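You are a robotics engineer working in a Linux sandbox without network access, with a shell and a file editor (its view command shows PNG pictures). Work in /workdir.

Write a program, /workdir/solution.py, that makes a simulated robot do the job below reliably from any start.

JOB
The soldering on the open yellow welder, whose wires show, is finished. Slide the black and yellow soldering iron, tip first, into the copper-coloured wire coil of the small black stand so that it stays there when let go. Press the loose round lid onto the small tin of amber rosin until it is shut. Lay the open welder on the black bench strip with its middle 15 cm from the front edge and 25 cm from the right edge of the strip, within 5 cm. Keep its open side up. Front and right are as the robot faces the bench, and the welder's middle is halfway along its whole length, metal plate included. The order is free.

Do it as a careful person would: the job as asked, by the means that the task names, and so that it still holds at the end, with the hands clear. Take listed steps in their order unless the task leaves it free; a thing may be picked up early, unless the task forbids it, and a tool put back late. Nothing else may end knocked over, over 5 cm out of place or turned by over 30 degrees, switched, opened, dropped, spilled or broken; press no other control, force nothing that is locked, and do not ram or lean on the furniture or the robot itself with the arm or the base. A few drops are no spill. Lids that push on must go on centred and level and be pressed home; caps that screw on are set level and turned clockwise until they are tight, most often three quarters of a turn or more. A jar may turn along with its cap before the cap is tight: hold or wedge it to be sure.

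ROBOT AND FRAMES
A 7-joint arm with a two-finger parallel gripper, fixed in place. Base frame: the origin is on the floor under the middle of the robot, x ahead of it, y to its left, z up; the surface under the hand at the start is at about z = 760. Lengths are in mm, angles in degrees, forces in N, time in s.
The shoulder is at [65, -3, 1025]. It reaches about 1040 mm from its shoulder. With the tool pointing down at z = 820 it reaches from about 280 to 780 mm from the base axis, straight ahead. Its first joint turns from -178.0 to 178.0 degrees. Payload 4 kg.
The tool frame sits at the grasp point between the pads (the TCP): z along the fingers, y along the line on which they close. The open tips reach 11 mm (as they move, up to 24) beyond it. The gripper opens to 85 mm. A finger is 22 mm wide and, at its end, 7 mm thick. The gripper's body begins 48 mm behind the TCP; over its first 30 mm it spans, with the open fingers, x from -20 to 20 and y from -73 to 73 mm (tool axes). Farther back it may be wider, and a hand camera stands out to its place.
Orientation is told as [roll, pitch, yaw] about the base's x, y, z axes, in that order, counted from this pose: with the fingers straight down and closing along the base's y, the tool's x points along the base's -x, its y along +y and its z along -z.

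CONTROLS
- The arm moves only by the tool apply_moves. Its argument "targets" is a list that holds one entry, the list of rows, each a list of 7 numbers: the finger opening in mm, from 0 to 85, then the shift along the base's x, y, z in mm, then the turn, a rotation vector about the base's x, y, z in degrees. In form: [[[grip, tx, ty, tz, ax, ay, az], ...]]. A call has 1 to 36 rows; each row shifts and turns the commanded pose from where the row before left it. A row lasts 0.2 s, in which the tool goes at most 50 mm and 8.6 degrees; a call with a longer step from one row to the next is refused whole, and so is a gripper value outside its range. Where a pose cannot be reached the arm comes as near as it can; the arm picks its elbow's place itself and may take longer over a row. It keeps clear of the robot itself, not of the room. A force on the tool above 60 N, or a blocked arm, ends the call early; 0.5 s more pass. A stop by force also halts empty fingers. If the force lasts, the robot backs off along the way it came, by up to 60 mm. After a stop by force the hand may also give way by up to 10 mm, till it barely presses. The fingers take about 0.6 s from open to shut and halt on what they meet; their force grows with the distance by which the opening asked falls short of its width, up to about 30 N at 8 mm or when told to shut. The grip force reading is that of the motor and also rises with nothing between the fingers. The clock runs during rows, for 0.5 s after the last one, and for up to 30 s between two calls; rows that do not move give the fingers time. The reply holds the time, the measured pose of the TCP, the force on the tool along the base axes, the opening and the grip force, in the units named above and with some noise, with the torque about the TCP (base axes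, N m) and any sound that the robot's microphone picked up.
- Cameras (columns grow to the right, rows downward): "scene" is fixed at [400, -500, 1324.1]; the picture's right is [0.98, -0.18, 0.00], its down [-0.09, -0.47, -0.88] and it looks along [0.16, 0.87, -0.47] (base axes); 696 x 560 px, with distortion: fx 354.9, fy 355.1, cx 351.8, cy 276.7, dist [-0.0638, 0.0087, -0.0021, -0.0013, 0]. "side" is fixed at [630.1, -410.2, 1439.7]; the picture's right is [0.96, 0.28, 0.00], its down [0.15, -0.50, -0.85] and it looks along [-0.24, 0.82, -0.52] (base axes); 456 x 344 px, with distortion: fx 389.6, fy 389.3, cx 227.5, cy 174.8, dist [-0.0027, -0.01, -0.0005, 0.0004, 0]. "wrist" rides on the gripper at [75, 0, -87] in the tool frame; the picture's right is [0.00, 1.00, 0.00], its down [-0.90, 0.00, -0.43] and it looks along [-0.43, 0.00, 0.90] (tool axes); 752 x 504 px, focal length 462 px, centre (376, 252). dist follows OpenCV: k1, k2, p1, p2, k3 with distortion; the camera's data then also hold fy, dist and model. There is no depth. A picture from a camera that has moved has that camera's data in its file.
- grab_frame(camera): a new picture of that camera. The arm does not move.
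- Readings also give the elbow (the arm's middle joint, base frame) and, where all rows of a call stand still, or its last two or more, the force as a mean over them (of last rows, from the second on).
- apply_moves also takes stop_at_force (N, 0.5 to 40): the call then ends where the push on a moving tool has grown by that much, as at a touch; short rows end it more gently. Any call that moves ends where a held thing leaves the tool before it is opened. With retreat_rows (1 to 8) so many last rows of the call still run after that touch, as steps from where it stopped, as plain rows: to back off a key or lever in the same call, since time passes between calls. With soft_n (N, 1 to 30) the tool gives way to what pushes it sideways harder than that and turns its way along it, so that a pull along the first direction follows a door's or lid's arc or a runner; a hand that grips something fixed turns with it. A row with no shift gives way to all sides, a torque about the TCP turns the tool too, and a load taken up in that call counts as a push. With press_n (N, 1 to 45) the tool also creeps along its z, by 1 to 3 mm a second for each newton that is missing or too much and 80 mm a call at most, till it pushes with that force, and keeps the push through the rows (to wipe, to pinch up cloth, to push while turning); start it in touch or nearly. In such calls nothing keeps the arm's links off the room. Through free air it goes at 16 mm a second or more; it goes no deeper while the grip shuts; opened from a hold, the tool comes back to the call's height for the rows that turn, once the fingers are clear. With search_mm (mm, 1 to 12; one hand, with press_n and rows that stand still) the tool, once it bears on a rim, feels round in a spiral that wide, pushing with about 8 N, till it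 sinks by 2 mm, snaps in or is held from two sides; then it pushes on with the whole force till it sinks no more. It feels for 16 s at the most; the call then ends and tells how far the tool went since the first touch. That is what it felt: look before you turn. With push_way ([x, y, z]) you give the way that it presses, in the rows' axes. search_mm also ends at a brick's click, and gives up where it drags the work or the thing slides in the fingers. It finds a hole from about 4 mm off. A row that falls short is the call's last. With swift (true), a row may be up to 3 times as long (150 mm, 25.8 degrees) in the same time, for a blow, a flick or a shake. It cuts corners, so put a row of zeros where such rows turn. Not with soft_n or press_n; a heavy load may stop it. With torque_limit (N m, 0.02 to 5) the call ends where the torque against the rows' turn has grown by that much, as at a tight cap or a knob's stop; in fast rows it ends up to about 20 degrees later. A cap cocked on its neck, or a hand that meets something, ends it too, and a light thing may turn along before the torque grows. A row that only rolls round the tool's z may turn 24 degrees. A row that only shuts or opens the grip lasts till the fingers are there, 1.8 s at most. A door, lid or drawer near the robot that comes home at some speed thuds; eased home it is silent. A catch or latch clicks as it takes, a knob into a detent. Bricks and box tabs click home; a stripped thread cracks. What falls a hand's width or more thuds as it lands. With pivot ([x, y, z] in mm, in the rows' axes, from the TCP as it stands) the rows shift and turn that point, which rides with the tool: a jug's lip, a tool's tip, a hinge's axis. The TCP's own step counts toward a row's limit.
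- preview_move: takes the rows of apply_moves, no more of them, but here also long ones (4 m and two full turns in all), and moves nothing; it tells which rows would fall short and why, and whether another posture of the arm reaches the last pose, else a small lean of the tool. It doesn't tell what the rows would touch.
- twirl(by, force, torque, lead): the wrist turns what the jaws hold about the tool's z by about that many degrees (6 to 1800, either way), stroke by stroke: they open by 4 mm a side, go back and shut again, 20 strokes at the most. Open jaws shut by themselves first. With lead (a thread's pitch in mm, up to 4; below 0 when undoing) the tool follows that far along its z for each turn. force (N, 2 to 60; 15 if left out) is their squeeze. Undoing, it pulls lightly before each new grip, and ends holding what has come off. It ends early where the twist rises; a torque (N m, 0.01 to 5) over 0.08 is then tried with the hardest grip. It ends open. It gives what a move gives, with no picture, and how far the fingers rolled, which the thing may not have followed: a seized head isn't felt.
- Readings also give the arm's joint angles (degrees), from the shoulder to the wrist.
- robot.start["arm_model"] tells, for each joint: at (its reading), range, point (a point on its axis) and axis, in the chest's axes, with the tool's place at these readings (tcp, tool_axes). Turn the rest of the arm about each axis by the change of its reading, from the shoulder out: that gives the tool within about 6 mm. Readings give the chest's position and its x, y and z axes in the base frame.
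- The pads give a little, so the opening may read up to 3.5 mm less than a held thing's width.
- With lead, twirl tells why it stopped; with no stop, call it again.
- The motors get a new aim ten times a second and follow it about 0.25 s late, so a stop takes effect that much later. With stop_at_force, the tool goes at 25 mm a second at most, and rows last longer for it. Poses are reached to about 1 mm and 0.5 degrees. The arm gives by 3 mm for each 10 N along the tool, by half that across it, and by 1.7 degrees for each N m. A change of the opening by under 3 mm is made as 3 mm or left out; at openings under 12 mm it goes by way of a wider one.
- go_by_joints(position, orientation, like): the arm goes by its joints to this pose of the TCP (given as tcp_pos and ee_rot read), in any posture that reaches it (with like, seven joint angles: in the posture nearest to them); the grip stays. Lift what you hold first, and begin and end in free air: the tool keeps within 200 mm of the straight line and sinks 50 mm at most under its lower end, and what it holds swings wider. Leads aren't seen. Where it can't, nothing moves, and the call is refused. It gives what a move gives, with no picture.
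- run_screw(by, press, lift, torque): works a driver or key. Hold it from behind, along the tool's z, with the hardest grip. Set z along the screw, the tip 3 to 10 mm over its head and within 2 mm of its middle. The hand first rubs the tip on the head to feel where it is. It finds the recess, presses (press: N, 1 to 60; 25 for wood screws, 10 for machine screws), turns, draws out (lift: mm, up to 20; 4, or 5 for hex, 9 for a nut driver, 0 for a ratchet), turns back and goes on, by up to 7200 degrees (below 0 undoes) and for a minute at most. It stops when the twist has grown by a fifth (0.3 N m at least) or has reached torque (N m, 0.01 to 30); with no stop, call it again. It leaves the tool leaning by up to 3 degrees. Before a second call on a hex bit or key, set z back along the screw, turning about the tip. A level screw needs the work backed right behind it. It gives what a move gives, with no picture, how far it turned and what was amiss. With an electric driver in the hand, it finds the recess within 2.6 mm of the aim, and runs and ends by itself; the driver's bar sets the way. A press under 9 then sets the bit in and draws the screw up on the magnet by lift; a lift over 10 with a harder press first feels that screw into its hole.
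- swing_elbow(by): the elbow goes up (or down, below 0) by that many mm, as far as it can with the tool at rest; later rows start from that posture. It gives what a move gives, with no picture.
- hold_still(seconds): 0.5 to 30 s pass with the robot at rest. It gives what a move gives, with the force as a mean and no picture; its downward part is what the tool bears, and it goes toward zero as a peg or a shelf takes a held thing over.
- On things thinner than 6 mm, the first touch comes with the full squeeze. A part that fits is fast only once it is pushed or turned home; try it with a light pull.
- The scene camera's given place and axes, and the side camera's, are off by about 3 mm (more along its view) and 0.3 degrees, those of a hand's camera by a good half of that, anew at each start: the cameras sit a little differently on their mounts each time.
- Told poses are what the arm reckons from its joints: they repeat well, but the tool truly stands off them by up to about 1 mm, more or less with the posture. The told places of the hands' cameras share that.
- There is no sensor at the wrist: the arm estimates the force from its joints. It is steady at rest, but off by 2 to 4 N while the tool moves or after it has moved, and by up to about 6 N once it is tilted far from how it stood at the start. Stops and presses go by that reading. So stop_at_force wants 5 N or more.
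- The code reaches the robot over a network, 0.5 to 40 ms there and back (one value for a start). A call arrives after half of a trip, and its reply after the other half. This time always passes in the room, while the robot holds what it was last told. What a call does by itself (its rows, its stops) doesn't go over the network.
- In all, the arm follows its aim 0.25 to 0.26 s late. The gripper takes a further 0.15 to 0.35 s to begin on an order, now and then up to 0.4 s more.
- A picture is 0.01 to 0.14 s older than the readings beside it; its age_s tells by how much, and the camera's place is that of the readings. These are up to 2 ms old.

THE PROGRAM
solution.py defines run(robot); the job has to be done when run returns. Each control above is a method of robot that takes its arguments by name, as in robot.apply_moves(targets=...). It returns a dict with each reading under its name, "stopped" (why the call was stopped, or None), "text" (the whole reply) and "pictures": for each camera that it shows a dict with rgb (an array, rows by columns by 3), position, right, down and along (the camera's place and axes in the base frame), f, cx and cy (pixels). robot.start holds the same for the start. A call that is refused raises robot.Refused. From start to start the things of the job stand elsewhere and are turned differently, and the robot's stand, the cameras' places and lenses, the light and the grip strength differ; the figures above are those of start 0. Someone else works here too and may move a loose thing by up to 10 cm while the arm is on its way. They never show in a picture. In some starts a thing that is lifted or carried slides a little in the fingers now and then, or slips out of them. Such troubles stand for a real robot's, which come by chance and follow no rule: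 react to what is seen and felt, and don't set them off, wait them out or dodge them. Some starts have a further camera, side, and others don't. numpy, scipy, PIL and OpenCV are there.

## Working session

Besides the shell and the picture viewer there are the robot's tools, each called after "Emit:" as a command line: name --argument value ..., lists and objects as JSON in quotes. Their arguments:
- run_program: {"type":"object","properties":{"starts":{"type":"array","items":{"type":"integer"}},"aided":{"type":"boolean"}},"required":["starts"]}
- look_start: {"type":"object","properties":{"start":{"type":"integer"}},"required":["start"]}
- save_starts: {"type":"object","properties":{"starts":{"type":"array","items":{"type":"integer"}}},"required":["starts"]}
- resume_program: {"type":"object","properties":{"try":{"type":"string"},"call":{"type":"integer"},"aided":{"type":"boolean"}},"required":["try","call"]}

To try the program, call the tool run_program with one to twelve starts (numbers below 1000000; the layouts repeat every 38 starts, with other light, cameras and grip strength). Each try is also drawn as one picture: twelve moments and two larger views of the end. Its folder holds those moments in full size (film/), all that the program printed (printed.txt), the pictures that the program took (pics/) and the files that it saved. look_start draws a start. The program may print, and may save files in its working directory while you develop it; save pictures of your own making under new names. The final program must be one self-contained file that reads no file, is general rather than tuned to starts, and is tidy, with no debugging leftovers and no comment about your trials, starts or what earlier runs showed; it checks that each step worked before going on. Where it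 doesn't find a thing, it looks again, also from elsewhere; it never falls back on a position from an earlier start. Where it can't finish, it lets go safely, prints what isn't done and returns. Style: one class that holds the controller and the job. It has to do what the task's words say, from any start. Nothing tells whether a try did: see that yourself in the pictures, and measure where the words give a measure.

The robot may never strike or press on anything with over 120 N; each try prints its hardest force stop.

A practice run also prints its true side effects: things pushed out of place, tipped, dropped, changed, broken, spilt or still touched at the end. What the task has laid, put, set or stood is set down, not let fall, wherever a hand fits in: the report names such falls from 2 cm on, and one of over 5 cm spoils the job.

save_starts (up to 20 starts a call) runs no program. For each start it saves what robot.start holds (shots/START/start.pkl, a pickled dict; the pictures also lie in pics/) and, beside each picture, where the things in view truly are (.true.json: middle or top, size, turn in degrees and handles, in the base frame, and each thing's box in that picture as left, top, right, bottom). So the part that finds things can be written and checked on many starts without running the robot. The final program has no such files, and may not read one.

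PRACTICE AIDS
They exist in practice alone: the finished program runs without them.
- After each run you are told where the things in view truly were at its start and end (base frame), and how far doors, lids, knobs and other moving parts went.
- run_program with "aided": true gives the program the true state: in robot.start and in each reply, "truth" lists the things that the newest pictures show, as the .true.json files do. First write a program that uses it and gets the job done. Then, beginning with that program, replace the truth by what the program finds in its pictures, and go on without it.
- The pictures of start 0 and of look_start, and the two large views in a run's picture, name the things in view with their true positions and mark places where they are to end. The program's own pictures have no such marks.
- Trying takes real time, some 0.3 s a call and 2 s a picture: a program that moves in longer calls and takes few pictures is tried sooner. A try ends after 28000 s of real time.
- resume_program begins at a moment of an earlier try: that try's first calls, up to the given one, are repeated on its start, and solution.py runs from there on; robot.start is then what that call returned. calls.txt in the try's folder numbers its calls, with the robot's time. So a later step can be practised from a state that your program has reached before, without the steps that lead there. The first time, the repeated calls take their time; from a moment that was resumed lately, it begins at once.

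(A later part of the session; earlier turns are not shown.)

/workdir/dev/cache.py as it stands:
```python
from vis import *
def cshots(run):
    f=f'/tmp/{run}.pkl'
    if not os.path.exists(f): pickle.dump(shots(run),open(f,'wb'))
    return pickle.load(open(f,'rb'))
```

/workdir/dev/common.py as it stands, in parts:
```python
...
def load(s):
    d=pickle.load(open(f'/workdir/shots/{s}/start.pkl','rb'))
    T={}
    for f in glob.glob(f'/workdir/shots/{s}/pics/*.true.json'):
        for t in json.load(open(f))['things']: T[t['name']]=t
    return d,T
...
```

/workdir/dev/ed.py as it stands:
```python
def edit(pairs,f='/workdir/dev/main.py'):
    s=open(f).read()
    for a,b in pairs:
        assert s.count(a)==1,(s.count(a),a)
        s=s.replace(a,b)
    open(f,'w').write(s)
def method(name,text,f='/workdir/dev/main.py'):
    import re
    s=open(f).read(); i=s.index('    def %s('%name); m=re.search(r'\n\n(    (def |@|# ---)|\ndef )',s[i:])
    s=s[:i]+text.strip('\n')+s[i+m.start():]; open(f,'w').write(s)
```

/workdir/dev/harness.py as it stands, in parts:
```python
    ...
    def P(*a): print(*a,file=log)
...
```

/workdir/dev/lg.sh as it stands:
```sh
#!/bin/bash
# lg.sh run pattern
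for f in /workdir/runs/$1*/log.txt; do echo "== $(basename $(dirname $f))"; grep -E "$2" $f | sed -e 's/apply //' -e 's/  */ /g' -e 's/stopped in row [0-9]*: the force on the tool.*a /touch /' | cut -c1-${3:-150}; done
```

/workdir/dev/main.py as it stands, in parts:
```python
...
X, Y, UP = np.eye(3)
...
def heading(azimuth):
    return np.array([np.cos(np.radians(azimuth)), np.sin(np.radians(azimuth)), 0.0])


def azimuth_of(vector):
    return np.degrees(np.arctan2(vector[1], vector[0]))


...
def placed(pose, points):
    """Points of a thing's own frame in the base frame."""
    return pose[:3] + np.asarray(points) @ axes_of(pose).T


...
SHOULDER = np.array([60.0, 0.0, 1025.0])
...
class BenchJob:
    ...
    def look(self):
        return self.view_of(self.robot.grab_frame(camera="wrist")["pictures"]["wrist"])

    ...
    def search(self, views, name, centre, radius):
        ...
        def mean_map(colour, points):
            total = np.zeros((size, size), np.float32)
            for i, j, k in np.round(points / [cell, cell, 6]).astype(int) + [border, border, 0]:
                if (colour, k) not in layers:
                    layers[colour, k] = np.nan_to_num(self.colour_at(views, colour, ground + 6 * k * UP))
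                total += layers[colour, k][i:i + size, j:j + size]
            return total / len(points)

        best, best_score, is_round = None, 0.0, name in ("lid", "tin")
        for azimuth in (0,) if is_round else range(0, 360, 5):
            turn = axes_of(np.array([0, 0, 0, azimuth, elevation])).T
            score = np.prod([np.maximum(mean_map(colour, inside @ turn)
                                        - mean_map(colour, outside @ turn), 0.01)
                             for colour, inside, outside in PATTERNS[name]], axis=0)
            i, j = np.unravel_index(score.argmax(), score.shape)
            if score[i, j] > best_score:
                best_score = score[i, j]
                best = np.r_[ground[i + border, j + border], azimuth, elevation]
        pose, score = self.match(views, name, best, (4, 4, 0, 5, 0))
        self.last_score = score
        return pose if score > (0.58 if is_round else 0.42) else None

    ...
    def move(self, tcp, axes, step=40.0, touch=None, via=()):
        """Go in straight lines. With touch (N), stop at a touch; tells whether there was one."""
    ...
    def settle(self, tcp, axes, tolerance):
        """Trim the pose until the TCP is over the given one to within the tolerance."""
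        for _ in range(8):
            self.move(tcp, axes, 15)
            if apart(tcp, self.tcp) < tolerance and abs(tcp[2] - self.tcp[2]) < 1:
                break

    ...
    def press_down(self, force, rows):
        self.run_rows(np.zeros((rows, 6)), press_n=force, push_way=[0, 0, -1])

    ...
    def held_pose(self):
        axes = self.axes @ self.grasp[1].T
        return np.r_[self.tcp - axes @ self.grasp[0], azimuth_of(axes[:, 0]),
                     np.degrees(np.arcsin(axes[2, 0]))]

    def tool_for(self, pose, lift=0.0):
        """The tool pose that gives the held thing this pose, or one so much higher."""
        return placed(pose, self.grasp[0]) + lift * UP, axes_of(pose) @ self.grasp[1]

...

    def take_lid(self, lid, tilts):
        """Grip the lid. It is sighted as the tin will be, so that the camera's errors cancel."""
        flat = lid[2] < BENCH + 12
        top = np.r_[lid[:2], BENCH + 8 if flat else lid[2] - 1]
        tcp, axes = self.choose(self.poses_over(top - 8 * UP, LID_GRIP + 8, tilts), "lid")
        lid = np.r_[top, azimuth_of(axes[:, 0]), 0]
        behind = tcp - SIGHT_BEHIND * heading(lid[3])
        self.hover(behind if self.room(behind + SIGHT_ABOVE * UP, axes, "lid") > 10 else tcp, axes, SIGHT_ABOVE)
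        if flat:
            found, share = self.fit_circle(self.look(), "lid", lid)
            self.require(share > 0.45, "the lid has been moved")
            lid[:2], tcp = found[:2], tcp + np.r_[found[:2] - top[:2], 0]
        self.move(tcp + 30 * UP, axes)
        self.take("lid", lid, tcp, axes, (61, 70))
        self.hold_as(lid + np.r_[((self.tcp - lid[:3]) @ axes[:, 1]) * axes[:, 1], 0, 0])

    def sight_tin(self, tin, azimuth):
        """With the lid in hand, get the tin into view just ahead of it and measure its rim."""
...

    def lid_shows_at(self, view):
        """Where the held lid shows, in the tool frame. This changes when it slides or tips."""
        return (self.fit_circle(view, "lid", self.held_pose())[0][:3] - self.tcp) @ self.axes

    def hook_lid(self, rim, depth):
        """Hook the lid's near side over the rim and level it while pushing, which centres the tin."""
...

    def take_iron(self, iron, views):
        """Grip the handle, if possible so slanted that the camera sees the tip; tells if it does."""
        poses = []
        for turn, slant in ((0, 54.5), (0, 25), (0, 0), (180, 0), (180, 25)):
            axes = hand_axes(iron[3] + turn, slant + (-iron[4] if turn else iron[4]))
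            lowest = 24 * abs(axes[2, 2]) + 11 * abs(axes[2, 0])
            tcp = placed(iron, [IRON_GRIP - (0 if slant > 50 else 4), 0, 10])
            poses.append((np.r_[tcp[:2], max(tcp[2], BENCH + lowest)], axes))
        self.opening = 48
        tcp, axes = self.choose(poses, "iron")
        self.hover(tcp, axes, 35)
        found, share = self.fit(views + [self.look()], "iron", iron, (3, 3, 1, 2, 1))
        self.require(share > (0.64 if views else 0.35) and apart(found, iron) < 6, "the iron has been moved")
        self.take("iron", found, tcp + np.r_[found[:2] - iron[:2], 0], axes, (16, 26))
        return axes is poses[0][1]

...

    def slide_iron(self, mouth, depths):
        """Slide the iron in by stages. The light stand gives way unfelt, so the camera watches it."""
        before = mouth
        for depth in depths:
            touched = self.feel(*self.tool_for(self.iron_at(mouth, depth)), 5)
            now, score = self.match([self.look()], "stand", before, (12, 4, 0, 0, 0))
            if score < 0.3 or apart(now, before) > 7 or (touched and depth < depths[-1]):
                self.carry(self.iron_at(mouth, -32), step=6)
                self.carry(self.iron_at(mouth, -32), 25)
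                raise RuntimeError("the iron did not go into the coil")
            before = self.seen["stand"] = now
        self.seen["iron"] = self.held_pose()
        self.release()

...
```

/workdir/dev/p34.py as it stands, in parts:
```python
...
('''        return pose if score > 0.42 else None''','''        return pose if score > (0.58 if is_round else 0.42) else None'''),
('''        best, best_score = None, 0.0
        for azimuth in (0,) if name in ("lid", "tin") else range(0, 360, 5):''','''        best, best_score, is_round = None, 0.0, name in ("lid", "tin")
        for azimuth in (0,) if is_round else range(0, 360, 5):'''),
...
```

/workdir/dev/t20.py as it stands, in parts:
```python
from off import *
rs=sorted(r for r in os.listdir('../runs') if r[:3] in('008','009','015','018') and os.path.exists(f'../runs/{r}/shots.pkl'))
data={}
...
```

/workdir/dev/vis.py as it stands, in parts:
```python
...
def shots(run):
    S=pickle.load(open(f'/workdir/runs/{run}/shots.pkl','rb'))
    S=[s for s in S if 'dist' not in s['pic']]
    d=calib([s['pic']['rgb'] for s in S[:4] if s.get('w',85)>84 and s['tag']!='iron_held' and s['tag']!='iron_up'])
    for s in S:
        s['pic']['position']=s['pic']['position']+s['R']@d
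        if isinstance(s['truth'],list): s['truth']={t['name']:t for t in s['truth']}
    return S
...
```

```bash
cd /workdir/dev; ./lg.sh 019 'lid_shows_at|FAIL|snap|put_lid_on/press_down|match lid|match tin|match welder|refused|calibrate' 100 | sed -e 's/x[0-9.]* shut_tin.put_lid_on.//' -e 's/\[(\[.*//' | awk '{printf "%s;", $0} /==/{print ""}' | sed -e 's/match lid \[[^]]*\]/lid/g' -e 's/match tin \[[^]]*\]/tin/g' -e 's/match welder \[[^]]*\]/wel/g' -e 's/lid_shows_at/LS/g' | cut -c1-900
cat > tw_hook.py <<'EOF'

def _tweak(job,P):
    job.stow_iron=lambda:None; job.lay_welder=lambda:None
    orig=job.put_lid_on
    def put(tin):
        job.put_lid_on=orig
        g=job.lid_shows_at(job.look())
        job.move(job.tcp + 30 * UP, job.axes, 8)
        az=azimuth_of(tin[:3]-SHOULDER)
        for off in [(0,2,0),(0,-2,0),(2.5,0,0),(-2.5,0,0),(0,1.5,1),(0,-1.5,-1.2),(0,3,0),(0,-3,0)]:
            tin,view=job.sight_tin(tin,az); d=job.lid_shows_at(view)-g
            rim=np.r_[tin[:2],780,az,0]; rim[:3]=placed(rim,off)
            job.hook_lid(rim,2.2); job.press_down(8,4); lid=job.held_pose()
            print(off,'slid %.1f above %.1f'%(d[0],lid[2]-783),job.snapped*'SNAP',end='; ')
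            if job.snapped: break
            job.settle(*job.tool_for(lid,14),2); tin=np.r_[lid[:2],tin[2:]]
        raise SystemExit
    job.put_lid_on=put
    r=job.run
    def run():
        try: r()
        except SystemExit: pass
    job.run=run
EOF
cat main.py harness.py tw_hook.py > ../solution.py
```

```text
== 019_start17;
 lid 0.99 err [-1.7 -2.3 0. ]; tin 0.97 err [-2. -2.3 0. ]; wel 0.75 err [-2.7 0.2 0. 0.2 0. ]; calibrate [ 1.2 0.1 -1. ]; lid 1.00 err [-0.9 -1.3 0. ]; lid 1.00 err [-1.5 -1.1 0.1]; tin 1.00 err [-0.9 -1. 0. ]; LS [0.6 0.2 9.9] ; LS [ 0.3 -0.4 10. ] ;40 54.1 press_down [189.2 668. 794.3] F [-0.1 -2.8 9.1] w 64.4 q [ 73 67 -2; LS [-0. -0.2 10.3] ; lid 0.85 err [ 1.1 0.9 -16. ]; lid 0.93 err [-0.1 -0.6 0.8];55 74.3 x1.8 shut_tin/press_lid/press_down [189.4 671.7 806.3] F [ -2.1 -13.2 45.5] w 0.0 q [ 84 65 ; lid 0.89 err [ 0.4 1.2 -15. ]; lid 0.93 err [-0.3 0. 0.8];== 019_start19;
 lid 0.98 err [-0. -0.4 0. ]; tin 0.97 err [1.1 0.9 0. ]; wel 0.75 err [0.8 2.2 0. 0.3 0. ]; calibrate [-0.8 0.4 1.1]; lid 1.00 err [0.1 0.3 0. ]; lid 1.00 err [ 0.3 -0.1 0.3]; tin 1.00 err [1.1 0.8 0. ]; LS [-0.5 0.2 10.9] ; LS [ 0.8 0.2 10.6] ;40 56.2 press_down [291.3 572.2 795.1] F [-2.3 -2.9 9. ] w 64.5 q [65 55 -7; LS [ 1. -0.1 10.8] ; lid 0.85 err [ 2.6 2.6 -16. ]; lid 0.95 err [0.8 0.3 0.9];55 75.9 x1.8 shut_tin/press_lid/press_down [292.8 575. 807.4] F [ -6.1 -12.7 45. ] w 0.0 q [ 76 55 1; lid 0.88 err [ 1.6 2.5 -15. ]; lid 0.95 err [0.4 0.2 1.5];== 019_start25;
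 lid 0.97 err [-1.1 0.6 0. ]; tin 0.59 err [1.4 2.6 0. ]; wel 0.73 err [-0.1 2.4 0. -0.1 0. ]; calibrate [-2.6 0.9 2.5]; lid 0.97 err [-0.8 0.4 0. ]; lid 0.96 err [ 0. -0.1 0.7]; tin 1.00 err [-0.1 0.5 0. ]; LS [0.3 0.3 9.4] ; LS [0.3 0.1 9.6] ;40 60.2 press_down [352.2 422.5 793.6] F [-0.2 -1.5 8.9] w 64.8 q [ 40 47 -; LS [ 0.3 -0. 9.5] ; lid 0.81 err [ 1.5 0.3 -16. ]; lid 0.91 err [ 0.3 0.3 -1.6];55 81.1 x1.8 shut_tin/press_lid/press_down [352.5 423.5 805.6] F [-5.6 -9.7 45.7] w 0.0 q [50 43 -8 ; lid 0.86 err [ 1.3 0.9 -15. ]; lid 0.92 err [-0.3 0.4 -2.2];== 019_start26;
 lid 0.97 err [-1.2 1.7 0. ]; tin 0.30 err [ 496. -340.8 0. ]; wel 0.56 err [-0.3 3.6 0. 0.4 0. ]; calibrate [-0.8 0.4 0.1]; lid 0.90 err [-3. 1.2 0. ]; tin 0.92 err [-0.7 0.3 0. ]; wel 0.24 err [ 23.1 -83.8 0. -158.3 0. ]; lid 1.00 err [-0.9 1.8 0. ]; lid 1.00 err [-0.8 1.7 1.5]; tin 0.97 err [-1.3 1.1 0. ]; LS [-0.5 -0. 10.9] ; LS [-0.5 -0.3 11. ] ;52 77.1 press_down [243.6 447.7 794.6] F [0.8 1.2 7. ] w 64.3 q [ 58 42 -14; LS [-0.8 -0.3 10.6] ; lid 0.82 err [ 0.4 2.3 -16. ]; lid 1.00 err [-0.1 0.6 1. ];67 96.2 x1.7 shut_tin/press_lid/press_down [243.5 448.8 806.8] F [ -2.7 -10.3 43.7] w 0.0 q [65 40 -; lid 0.84 err [ 0.7 2.5 -15. ]; lid 1.00 err [-0.1 0.9 1.4];== 019_start7;
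 lid 0.99 err [ 2.9 -2. 0. ]; tin 0.64 err [ 2.7 -2.4 0. ]; wel 0.68 err [ 1.4 -1.2 0. 0.4 0. ]; calibrate [-0.6 -1.5 0.2]; lid 1.00 err [ 1.5 -0.7 0. ]; lid 0.99 err [ 0.8 -0.4 0.4]; tin 0.70 err [0.9 1. 0. ]; LS [-0. 0.2 9.4] ; LS [0.4 0.1 9.6] ;40 59.8 press_down [209. 311.7 793.8] F [0.8 0.8 6.9] w 64.9 q [ 45 33 -26 ; LS [0.2 0.1 9.4] ; lid 0.83 err [ 1.7 -2.9 -16. ]; lid 0.99 err [0.7 0.2 0.9];55 78.6 x1.8 shut_tin/press_lid/press_down [210.2 311.2 806. ] F [-2.3 -4. 44.5] w 0.0 q [ 56 29 -11; lid 0.88 err [ 2.1 -4. -15. ]; lid 0.99 err [ 1.2 -0.5 0.9];== 019_start8;
 lid 0.97 err [-1.1 -0.2 0. ]; tin 0.98 err [-1.4 1.5 0. ]; wel 0.72 err [-3.1 2.3 0. -0. 0. ]; calibrate [-1.6 1.7 2.3]; lid 1.00 err [0.4 0.2 0. ]; lid 1.00 err [ 0.7 -0.1 0.3]; tin 1.00 err [0.6 0.3 0. ]; LS [0.8 0.2 9.9] ; LS [-0.4 0.3 10.4] ;41 57.0 press_down [187.3 685.2 794.4] F [-1.2 -1.8 8.1] w 64.6 q [ 74 70 -; LS [ 0.7 0.2 10.1] ; lid 0.86 err [ 1.3 2.2 -16. ]; lid 0.95 err [ 0.4 -0.4 0.8];56 77.8 x1.9 shut_tin/press_lid/press_down [188.5 689.1 806.3] F [ -1.1 -12.1 44.7] w 0.0 q [ 84 68 ; lid 0.90 err [ 1.9 2. -15. ]; lid 0.95 err [ 1. -0.6 0.4];
```

Emit:
run_program --starts '[19,22,29]' --aided true

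```text
start 19: the program ran to its end; ended at 128 s after 97 calls; force stops 0; side effects: rosin/cap is still touched; picture: runs/020_start19/film.png
truly, at the start (base frame, mm): soldering iron middle [497.0, 255.0, 773.0], turned 54.0 degrees; iron stand coil top [354.0, 495.0, 795.0], turned -136.0 degrees; rosin tin middle [289.0, 567.0, 770.0], turned -30.0 degrees; open welder middle [681.0, 294.0, 786.0], turned -34.0 degrees; black bench strip top [223.0, 492.0, 760.0], turned -45.0 degrees; iron stand middle [332.0, 474.0, 804.0], turned -45.0 degrees; short screw middle [520.0, 442.0, 762.0], turned -25.0 degrees; long-nose pliers middle [552.0, 529.0, 766.0], turned 10.0 degrees; heater plate middle [358.0, 629.0, 771.0], turned -47.0 degrees; pliers handle middle [523.0, 551.0, 766.0], turned to 0.0 degrees (shut 0.0, open 28.0); rosin tin lid middle [92.0, 545.0, 764.0], turned -45.0 degrees; short screw middle [620.0, 467.0, 762.0], turned -49.0 degrees; heater plate middle [419.0, 665.0, 771.0], turned -45.0 degrees; housing screw middle [638.0, 457.0, 762.0], turned 42.0 degrees; housing screw middle [649.0, 441.0, 762.0], turned 85.0 degrees; iron cord middle [749.0, 503.0, 1037.0]
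truly, at the end (base frame, mm): soldering iron middle [497.0, 255.0, 773.0], turned 54.0 degrees; iron stand coil top [354.0, 495.0, 795.0], turned -136.0 degrees; rosin tin middle [307.0, 609.0, 770.0], turned -40.0 degrees; open welder middle [681.0, 294.0, 786.0], turned -34.0 degrees; black bench strip top [223.0, 492.0, 760.0], turned -45.0 degrees; rosin tin lid middle [308.0, 609.0, 798.0], turned -63.0 degrees; heater plate middle [362.0, 632.0, 771.0], turned -49.0 degrees; heater plate middle [419.0, 665.0, 771.0], turned -45.0 degrees; iron stand middle [332.0, 474.0, 804.0], turned -45.0 degrees; heater plate middle [438.0, 742.0, 771.0], turned -43.0 degrees; pliers handle middle [523.0, 551.0, 766.0], turned to 0.0 degrees (shut 0.0, open 28.0); long-nose pliers middle [552.0, 529.0, 766.0], turned 10.0 degrees; housing cover middle [310.0, 846.0, 773.0], turned -37.0 degrees; heater plate middle [505.0, 776.0, 771.0], turned -42.0 degrees; housing cover middle [144.0, 913.0, 808.0], turned -41.0 degrees; trunking offcut middle [679.0, 714.0, 767.0], turned 13.0 degrees
truly, parts that move: pliers handle turns from 0 (shut) to 28 (open) degrees: 0 at the start, 0 to 0 on the way, 0 at the end
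(0, 2, 0) slid -0.1 above 1.0 ; (0, -2, 0) slid 0.2 above 1.3 ; (2.5, 0, 0) slid -1.2 above 1.2 ; (-2.5, 0, 0) slid -0.1 above 1.2 ; (0, 1.5, 1) slid 0.3 above 4.8 ; (0, -1.5, -1.2) slid -1.2 above 1.3 ; (0, 3, 0) slid -1.2 above 4.0 ; (0, -3, 0) slid -0.9 above 4.7 ; t 128.2 calls 97 pics 18 cpu 10

start 22: the program ran to its end; ended at 133 s after 99 calls; force stops 0; side effects: rosin/cap is still touched; picture: runs/020_start22/film.png
truly, at the start (base frame, mm): soldering iron middle [426.0, 254.0, 773.0], turned 54.0 degrees; iron stand coil top [283.0, 495.0, 795.0], turned -136.0 degrees; rosin tin middle [123.0, 390.0, 770.0], turned 6.0 degrees; open welder middle [611.0, 294.0, 786.0], turned -34.0 degrees; black bench strip top [152.0, 491.0, 760.0], turned -45.0 degrees; iron stand middle [261.0, 474.0, 804.0], turned -45.0 degrees; short screw middle [449.0, 442.0, 762.0], turned -25.0 degrees; long-nose pliers middle [481.0, 529.0, 766.0], turned 10.0 degrees; iron cord middle [678.0, 502.0, 1037.0]; pliers handle middle [452.0, 551.0, 766.0], turned to 0.0 degrees (shut 0.0, open 28.0); housing screw middle [567.0, 457.0, 762.0], turned 42.0 degrees; housing screw middle [578.0, 441.0, 762.0], turned 85.0 degrees; solder wire middle [625.0, 396.0, 761.0], turned -45.0 degrees; short screw middle [614.0, 447.0, 762.0], turned -28.0 degrees; heater plate middle [287.0, 629.0, 771.0], turned -47.0 degrees
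truly, at the end (base frame, mm): soldering iron middle [426.0, 254.0, 773.0], turned 54.0 degrees; iron stand coil top [283.0, 495.0, 795.0], turned -136.0 degrees; rosin tin middle [131.0, 431.0, 770.0], turned 3.0 degrees; open welder middle [611.0, 294.0, 786.0], turned -34.0 degrees; black bench strip top [152.0, 491.0, 760.0], turned -45.0 degrees; rosin tin lid middle [132.0, 430.0, 798.0], turned -58.0 degrees; iron stand middle [261.0, 474.0, 804.0], turned -45.0 degrees; heater plate middle [287.0, 629.0, 771.0], turned -47.0 degrees; heater plate middle [348.0, 665.0, 771.0], turned -45.0 degrees; long-nose pliers middle [481.0, 529.0, 766.0], turned 10.0 degrees; pliers handle middle [452.0, 551.0, 766.0], turned to 0.0 degrees (shut 0.0, open 28.0); heater plate middle [367.0, 742.0, 771.0], turned -43.0 degrees; housing cover middle [239.0, 846.0, 773.0], turned -37.0 degrees; short screw middle [502.0, 651.0, 762.0], turned 95.0 degrees
truly, parts that move: pliers handle turns from 0 (shut) to 28 (open) degrees: 0 at the start, 0 to 0 on the way, 0 at the end
(0, 2, 0) slid -1.1 above 0.9 ; (0, -2, 0) slid -1.3 above 4.4 ; (2.5, 0, 0) slid -0.9 above 0.9 ; (-2.5, 0, 0) slid -0.5 above 1.0 ; (0, 1.5, 1) slid -1.4 above 0.9 ; (0, -1.5, -1.2) slid -1.2 above 1.0 ; (0, 3, 0) slid -1.1 above 1.0 ; (0, -3, 0) slid -1.0 above 4.5 ; t 132.7 calls 99 pics 18 cpu 10

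start 29: the program ran to its end; ended at 131 s after 98 calls; force stops 0; side effects: rosin/cap is still touched; picture: runs/020_start29/film.png
truly, at the start (base frame, mm): soldering iron middle [426.0, 325.0, 773.0], turned 54.0 degrees; iron stand coil top [283.0, 565.0, 795.0], turned -136.0 degrees; rosin tin middle [141.0, 554.0, 770.0], turned -150.0 degrees; open welder middle [611.0, 365.0, 786.0], turned -34.0 degrees; black bench strip top [152.0, 562.0, 760.0], turned -45.0 degrees; stripped cord end middle [655.0, 277.0, 763.0], turned 162.0 degrees; cord tail middle [710.0, 268.0, 766.0]
truly, at the end (base frame, mm): soldering iron middle [426.0, 325.0, 773.0], turned 54.0 degrees; iron stand coil top [283.0, 565.0, 795.0], turned -136.0 degrees; rosin tin middle [144.0, 599.0, 770.0], turned -152.0 degrees; open welder middle [611.0, 365.0, 786.0], turned -34.0 degrees; black bench strip top [152.0, 562.0, 760.0], turned -45.0 degrees; rosin tin lid middle [145.0, 600.0, 794.0], turned -57.0 degrees; iron stand middle [261.0, 545.0, 804.0], turned -45.0 degrees; heater plate middle [287.0, 699.0, 771.0], turned -47.0 degrees; heater plate middle [348.0, 735.0, 771.0], turned -45.0 degrees; heater plate middle [367.0, 812.0, 771.0], turned -43.0 degrees; pliers handle middle [452.0, 622.0, 766.0], turned to 0.0 degrees (shut 0.0, open 28.0); long-nose pliers middle [481.0, 600.0, 766.0], turned 10.0 degrees; housing cover middle [239.0, 916.0, 773.0], turned -37.0 degrees; heater plate middle [434.0, 846.0, 771.0], turned -42.0 degrees; housing cover middle [73.0, 984.0, 808.0], turned -41.0 degrees
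truly, parts that move: pliers handle turns from 0 (shut) to 28 (open) degrees: 0 at the start, 0 to 0 on the way, 0 at the end
(0, 2, 0) slid -0.8 above 1.2 ; (0, -2, 0) slid -0.5 above 1.2 ; (2.5, 0, 0) slid -0.7 above 1.2 ; (-2.5, 0, 0) slid -1.0 above 1.2 ; (0, 1.5, 1) slid -0.5 above 1.2 ; (0, -1.5, -1.2) slid -0.7 above 1.1 ; (0, 3, 0) slid -0.4 above 4.9 ; (0, -3, 0) slid -0.3 above 1.3 ; t 131.2 calls 98 pics 18 cpu 10
```

```bash
cd /workdir/dev; cat > p35.py <<'EOF'
from ed import *
edit([
('''(0.58 if is_round else 0.42)''','''(0.56 if name == "tin" else 0.42)'''),
('''        best, best_score, is_round = None, 0.0, name in ("lid", "tin")
        for azimuth in (0,) if is_round else range(0, 360, 5):''','''        best, best_score = None, 0.0
        for azimuth in (0,) if name in ("lid", "tin") else range(0, 360, 5):'''),
])
EOF
PYTHONPATH=. python p35.py; for f in ../runs/00[7-9]*/log.txt ../runs/01[58]*/log.txt; do n=$(grep -n -E "let_go/rise" $f | cut -d: -f1); for k in $n; do l=$(sed -n "$((k-1))p" $f); case "$l" in *release*) ;; *) echo "$(basename $(dirname $f)) $l" | sed -e 's/apply //' -e 's/  */ /g' -e 's/q \[[^]]*\]//' | cut -c1-170;; esac; done; done; grep -h Setback ../runs/00[7-9]*/printed.txt ../runs/01[58]*/printed.txt | sort | uniq -c
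```

```text
008_start15 !! moved rosin tin lid [152.0, 672.0, 780.0] -57.0 -> [152.0, 669.0, 780.0] -57.0 0
009_start5 !! FAIL the lid has been moved
009_start5 172 207.9 aim_iron/carry/move [493.2 267.3 814.6] F [ 1.8 -0.3 -0.8] w 0.0  !! stopped in row 5: the held thing left the tool; the commande []
009_start5 !! FAIL the lid has been moved
018_start28 82 107.4 x3.0 aim_iron/carry/move [458.2 231.5 813. ] F [ 0.2 -3.8 -3.4] w 0.0  !! stopped in row 5: the held thing left the tool; the commande []
      5 Setback: a pose was out of reach.
      1 Setback: the arm met something.
      1 Setback: the fingers missed the lid.
      1 Setback: the iron did not go into the coil.
      7 Setback: the iron slipped out of the fingers.
      3 Setback: the lid does not go over the rim.
      2 Setback: the lid has been moved.
      8 Setback: the lid has slid in the fingers.
      6 Setback: the lid is not home.
      2 Setback: the lid lies askew.
      1 Setback: the lid slipped out of the fingers.
      4 Setback: the tin is no longer where it was.
```

```bash
cd /workdir/dev; grep -H "left the tool" ../runs/00[7-9]*/log.txt ../runs/01[58]*/log.txt | sed -e 's/apply //' -e 's/  */ /g' -e 's/q \[[^]]*\]//' -e 's/..\/runs.//' -e 's/.log.txt//' | cut -c1-140; grep -A3 "left the tool" ../runs/018_start24/log.txt | cut -c1-150; ./lg.sh 018 'take/set_opening.*w 6[012]|lay_welder/carry|lay_down/' 125 | grep -v -E " w 64| w 85" | sed -e 's/q \[[^]]*\]//' -e 's/^[0-9]* //' | head -48
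```

```text
007_start1:81 108.1 aim_iron/carry/move [518.8 310.4 872.3] F [ 0.8 -0.1 -0.5] w 0.0  !! stopped in row 4: the held thing left the tool; the
008_start15:100 132.2 aim_iron/carry/move [449.8 307.8 866.5] F [ 1.2 -3.3 -1.6] w 0.0  !! stopped in row 4: the held thing left the tool; t
008_start3:92 125.5 aim_iron/carry/move [ 482.9 -135.2 931.6] F [-1.5 1.1 1.2] w 0.0  !! stopped in row 7: the held thing left the tool; the
009_start5:172 207.9 aim_iron/carry/move [493.2 267.3 814.6] F [ 1.8 -0.3 -0.8] w 0.0  !! stopped in row 5: the held thing left the tool; th
015_start11:73 105.5 x3.0 aim_iron/carry/move [229. 416.5 963. ] F [-2.2 -0.8 -1.4] w 0.0  !! stopped in row 13: the held thing left the too
015_start16:72 99.9 x2.7 aim_iron/carry/move [477.6 277.2 899. ] F [ 0. -0.6 -0.7] w 0.0  !! stopped in row 5: the held thing left the tool;
018_start24:36 49.4 x1.2 view_from/carry/move [190.6 406.1 884.3] F [-1.2 0.8 -1.7] w 0.0  !! stopped in row 12: the held thing left the too
018_start28:82 107.4 x3.0 aim_iron/carry/move [458.2 231.5 813. ] F [ 0.2 -3.8 -3.4] w 0.0  !! stopped in row 5: the held thing left the too
36 49.4 x1.2 apply view_from/carry/move [190.6 406.1 884.3] F [-1.2  0.8 -1.7] w 0.0 q [ 48  32 -36 103  22  52 -23] !! stopped in row 12: the held th
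37 50.9 x0.9 apply look_at/look_from/set_opening [190.7 406.2 884.5] F [-1.3  0.7 -1.2] w 85.2 q [ 48  32 -36 103  22  52 -23]
38 52.0 x1.3 apply look_at/look_from/move [190.6 406.4 930.5] F [-0.2  0.3 -0.3] w 85.2 q [ 46  28 -38  99  19  59 -20]
39 54.6 x0.7 go_by locate/look_at/look_from [149.5 354.5 960.1] F [ 0.5  0.  -1.4] w 85.2 q [ 73   3 -15 127  27  33 -57]
== 018_start18
156.4 x18.9 lay_welder/carry/move [562.7 371.4 806.8] F [ 2.3 0.8 -3.5] w 65.5 
158.4 x9.6 lay_down/carry/move [419.4 262.3 807.1] F [ 1.4 0.7 -2.4] w 61.9 
160.1 x11.2 lay_down/feel/move [420.2 261.8 789.2] F [ 1.4 0.8 -1. ] w 61.9  !! touch []
161.5 x8.8 lay_down/feel/move [420.5 261.9 789.2] F [ 1. 1.1 -1.5] w 61.9  !! touch []
== 018_start19
406.1 x1.2 lay_welder/take/set_opening [670.1 336.2 785.8] F [-1.9 -1.1 4.1] w 62.1 
407.4 x12.9 lay_welder/carry/move [670.2 336.6 806.9] F [-0.1 0.7 -3.7] w 62.1 
409.5 x8.2 lay_down/carry/move [524.8 224. 806.2] F [-0.1 0.4 -1.4] w 62.1 
411.3 x7.4 lay_down/feel/move [524.6 223.9 785.3] F [-0.6 -0.3 -0.8] w 62.1  !! touch []
412.2 x7.3 lay_down/feel/move [524.8 224.1 785.2] F [-1.1 -0.4 1.6] w 62.1 
== 018_start20
150.1 x1.8 lay_welder/take/set_opening [635.4 370.2 785.7] F [ 1. -2. 2.4] w 61.9 
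151.4 x17.9 lay_welder/carry/move [635.3 371.1 806.3] F [ 0.5 -0.3 -2.6] w 61.9 
153.3 x9.9 lay_down/carry/move [493.5 259.1 805.7] F [ 0.8 -0.4 -2.8] w 61.9 
155.1 x9.9 lay_down/feel/move [494.3 260.2 785.3] F [ 1. -1.8 1. ] w 61.9 
156.6 x9.3 lay_down/release/set_opening [493.9 260. 785.4] F [ 0.3 -1.8 0.1] w 84.8 
158.1 x10.0 lay_down/release/move [494. 260. 838.9] F [ 0.8 -0.7 0.2] w 84.8 
== 018_start22
152.4 x2.6 lay_welder/take/set_opening [598.8 335.8 785.3] F [ 0.4 -0.7 1.5] w 62.1 
153.7 x19.5 lay_welder/carry/move [599.1 336.1 806.4] F [ 1.3 1.1 -2.1] w 62.1 
155.8 x10.7 lay_down/carry/move [452.6 224.4 806.4] F [ 2. 1.4 -3.4] w 62.1 
157.5 x8.4 lay_down/feel/move [452.5 224.5 785.5] F [0.8 0.5 0.8] w 62.1 
== 018_start23
154.3 x17.6 lay_welder/carry/move [634.2 370.1 806.8] F [ 0.7 2.1 -5.5] w 62.1 
156.2 x9.1 lay_down/carry/move [492.5 259.5 806.4] F [ 0.2 1.1 -3.6] w 62.1 
158.2 x8.4 lay_down/feel/move [493.5 260.7 785.9] F [-0.1 1.9 -2.9] w 62.1  !! touch []
159.3 x10.1 lay_down/feel/move [493.2 260.5 785.8] F [0.9 1.4 1.4] w 62.1 
== 018_start24
183.7 x1.4 lay_welder/take/set_opening [599.5 335.5 786. ] F [ 0.2 -1. -0.9] w 62.1 
185.1 x19.7 lay_welder/carry/move [599.2 335.4 807.4] F [-0.1 0.1 -4.7] w 62.1 
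187.2 x10.6 lay_down/carry/move [458.1 223.1 807.9] F [-0.9 0.7 -3.6] w 62.1 
188.9 x8.8 lay_down/feel/move [457.6 223.4 786.2] F [-0.6 0.3 0.2] w 62.1 
== 018_start25
407.4 x1.5 lay_welder/take/set_opening [ 660.7 -235.8 785.5] F [ 1.9 -0.1 -0.2] w 62.0 
408.8 x13.0 lay_welder/carry/move [ 660.5 -235.4 807.8] F [ 0.3 -0.1 -3. ] w 62.0 
410.9 x8.1 lay_down/carry/move [ 479.6 -209.3 807.8] F [ 1.3 -0.5 -3.3] w 62.0 
412.8 x8.0 lay_down/feel/move [ 479.1 -209.2 785.8] F [ 0.1 0.2 -2.6] w 62.0  !! touch []
413.7 x8.2 lay_down/feel/move [ 479.9 -209.3 785.8] F [-0.4 -1.3 1.6] w 62.0 
== 018_start26
183.9 x19.9 lay_welder/carry/move [669.8 408. 807.2] F [ 1.8 -0.3 -2.2] w 65.6 
186.1 x8.7 lay_down/carry/move [525.4 300.5 806.6] F [ 1.8 1.2 -1.1] w 65.6 
187.8 x8.6 lay_down/feel/move [525.7 299.6 785.4] F [1.2 0.1 1.9] w 65.6 
188.9 x9.5 lay_down/release/set_opening [525.3 300. 784.1] F [2.1 0.3 1.6] w 84.7 
190.4 x9.0 lay_down/release/move [525. 300.2 839.6] F [1.6 1.3 0.5] w 84.7 
== 018_start28
185.8 x1.3 lay_welder/take/set_opening [599.4 335.6 785.1] F [0.5 0.7 0.1] w 61.9 
187.2 x18.4 lay_welder/carry/move [599.7 335.2 806.8] F [ 0.3 -0.7 -6.2] w 61.9 
```

```bash
cd /workdir/dev; cat > t25.py <<'EOF'
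from off import *
import collections
C=collections.Counter()
for r in sorted(os.listdir('../runs')):
    if not os.path.exists(f'../runs/{r}/shots.pkl') or r[:3] not in('007','008','009','015','018'): continue
    S=pickle.load(open(f'../runs/{r}/shots.pkl','rb'))
    for n,tag in (('rosin tin lid','take_lid'),('soldering iron','take_iron'),('open welder','lay_welder'),('iron stand','slide_iron')):
        s=[s for s in S if s['tag'].endswith(tag)]
        if not s: continue
        T=s[0]['truth']; B=T['black bench strip']; d=np.subtract(T[n]['centre'],B['top'])
        C[n,int(round(d@M.heading(B['yaw'])/10)),int(round(d@M.heading(B['yaw']+90)/10))]+=1
print(C)
EOF
python t25.py
```

```text
Counter({('soldering iron', 36, 3): 29, ('rosin tin lid', -13, -6): 25, ('iron stand', 9, 7): 22, ('open welder', 46, 19): 21, ('open welder', 46, 18): 8, ('iron stand', 9, 6): 7, ('rosin tin lid', -13, -5): 4})
```

```bash
cd /workdir/dev; cat > tw_trouble.py <<'EOF'

def _tweak(job,P):
    rng=np.random.default_rng(int(job.robot.start['pictures']['wrist']['rgb'].sum())+_SEED)
    plan={'lid':rng.integers(2,7),'iron':rng.integers(3,11),'welder':rng.integers(1,4)}
    stale=set(rng.choice(['tin','stand','iron','welder','lid','none'],1))
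    print('plan',{k:int(v) for k,v in plan.items()},[str(s) for s in stale])
    orig=job.run_rows
    def run_rows(rows,**o):
        n=job.held
        if n in plan and len(rows)>1 and 'press_n' not in o:
            plan[n]-=1
            if plan[n]==0:
                orig(rows[:rng.integers(1,len(rows))],**o); P('!! DROP',n,job.held_pose())
                op=job.opening; job.opening=min(85,job.width+14); orig(np.zeros((1,6))); job.opening=op
                return orig(np.zeros((1,6)))
        return orig(rows,**o)
    job.run_rows=run_rows
    def shift(p): return p+np.r_[rng.uniform(40,100)*heading(rng.uniform(0,360)),0,0]
    def wrapa(m,n,i):
        f=getattr(job,m)
        def w(*a):
            a=list(a)
            if n in stale: stale.discard(n); a[i]=job.seen[n]=shift(a[i]); P('!! STALE',n,a[i])
            return f(*a)
        setattr(job,m,w)
    wrapa('put_lid_on','tin',0); wrapa('aim_iron','stand',0); wrapa('take_lid','lid',0); wrapa('take_iron','iron',0)
    loc=job.locate
    def locate(n):
        p,v=loc(n)
        if n=='welder' and n in stale: stale.discard(n); p=job.seen[n]=shift(p); P('!! STALE',n,p)
        return p,v
    job.locate=locate
_SEED=0
EOF
cat main.py harness.py tw_trouble.py > ../solution.py
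```

```text
(no output)
```

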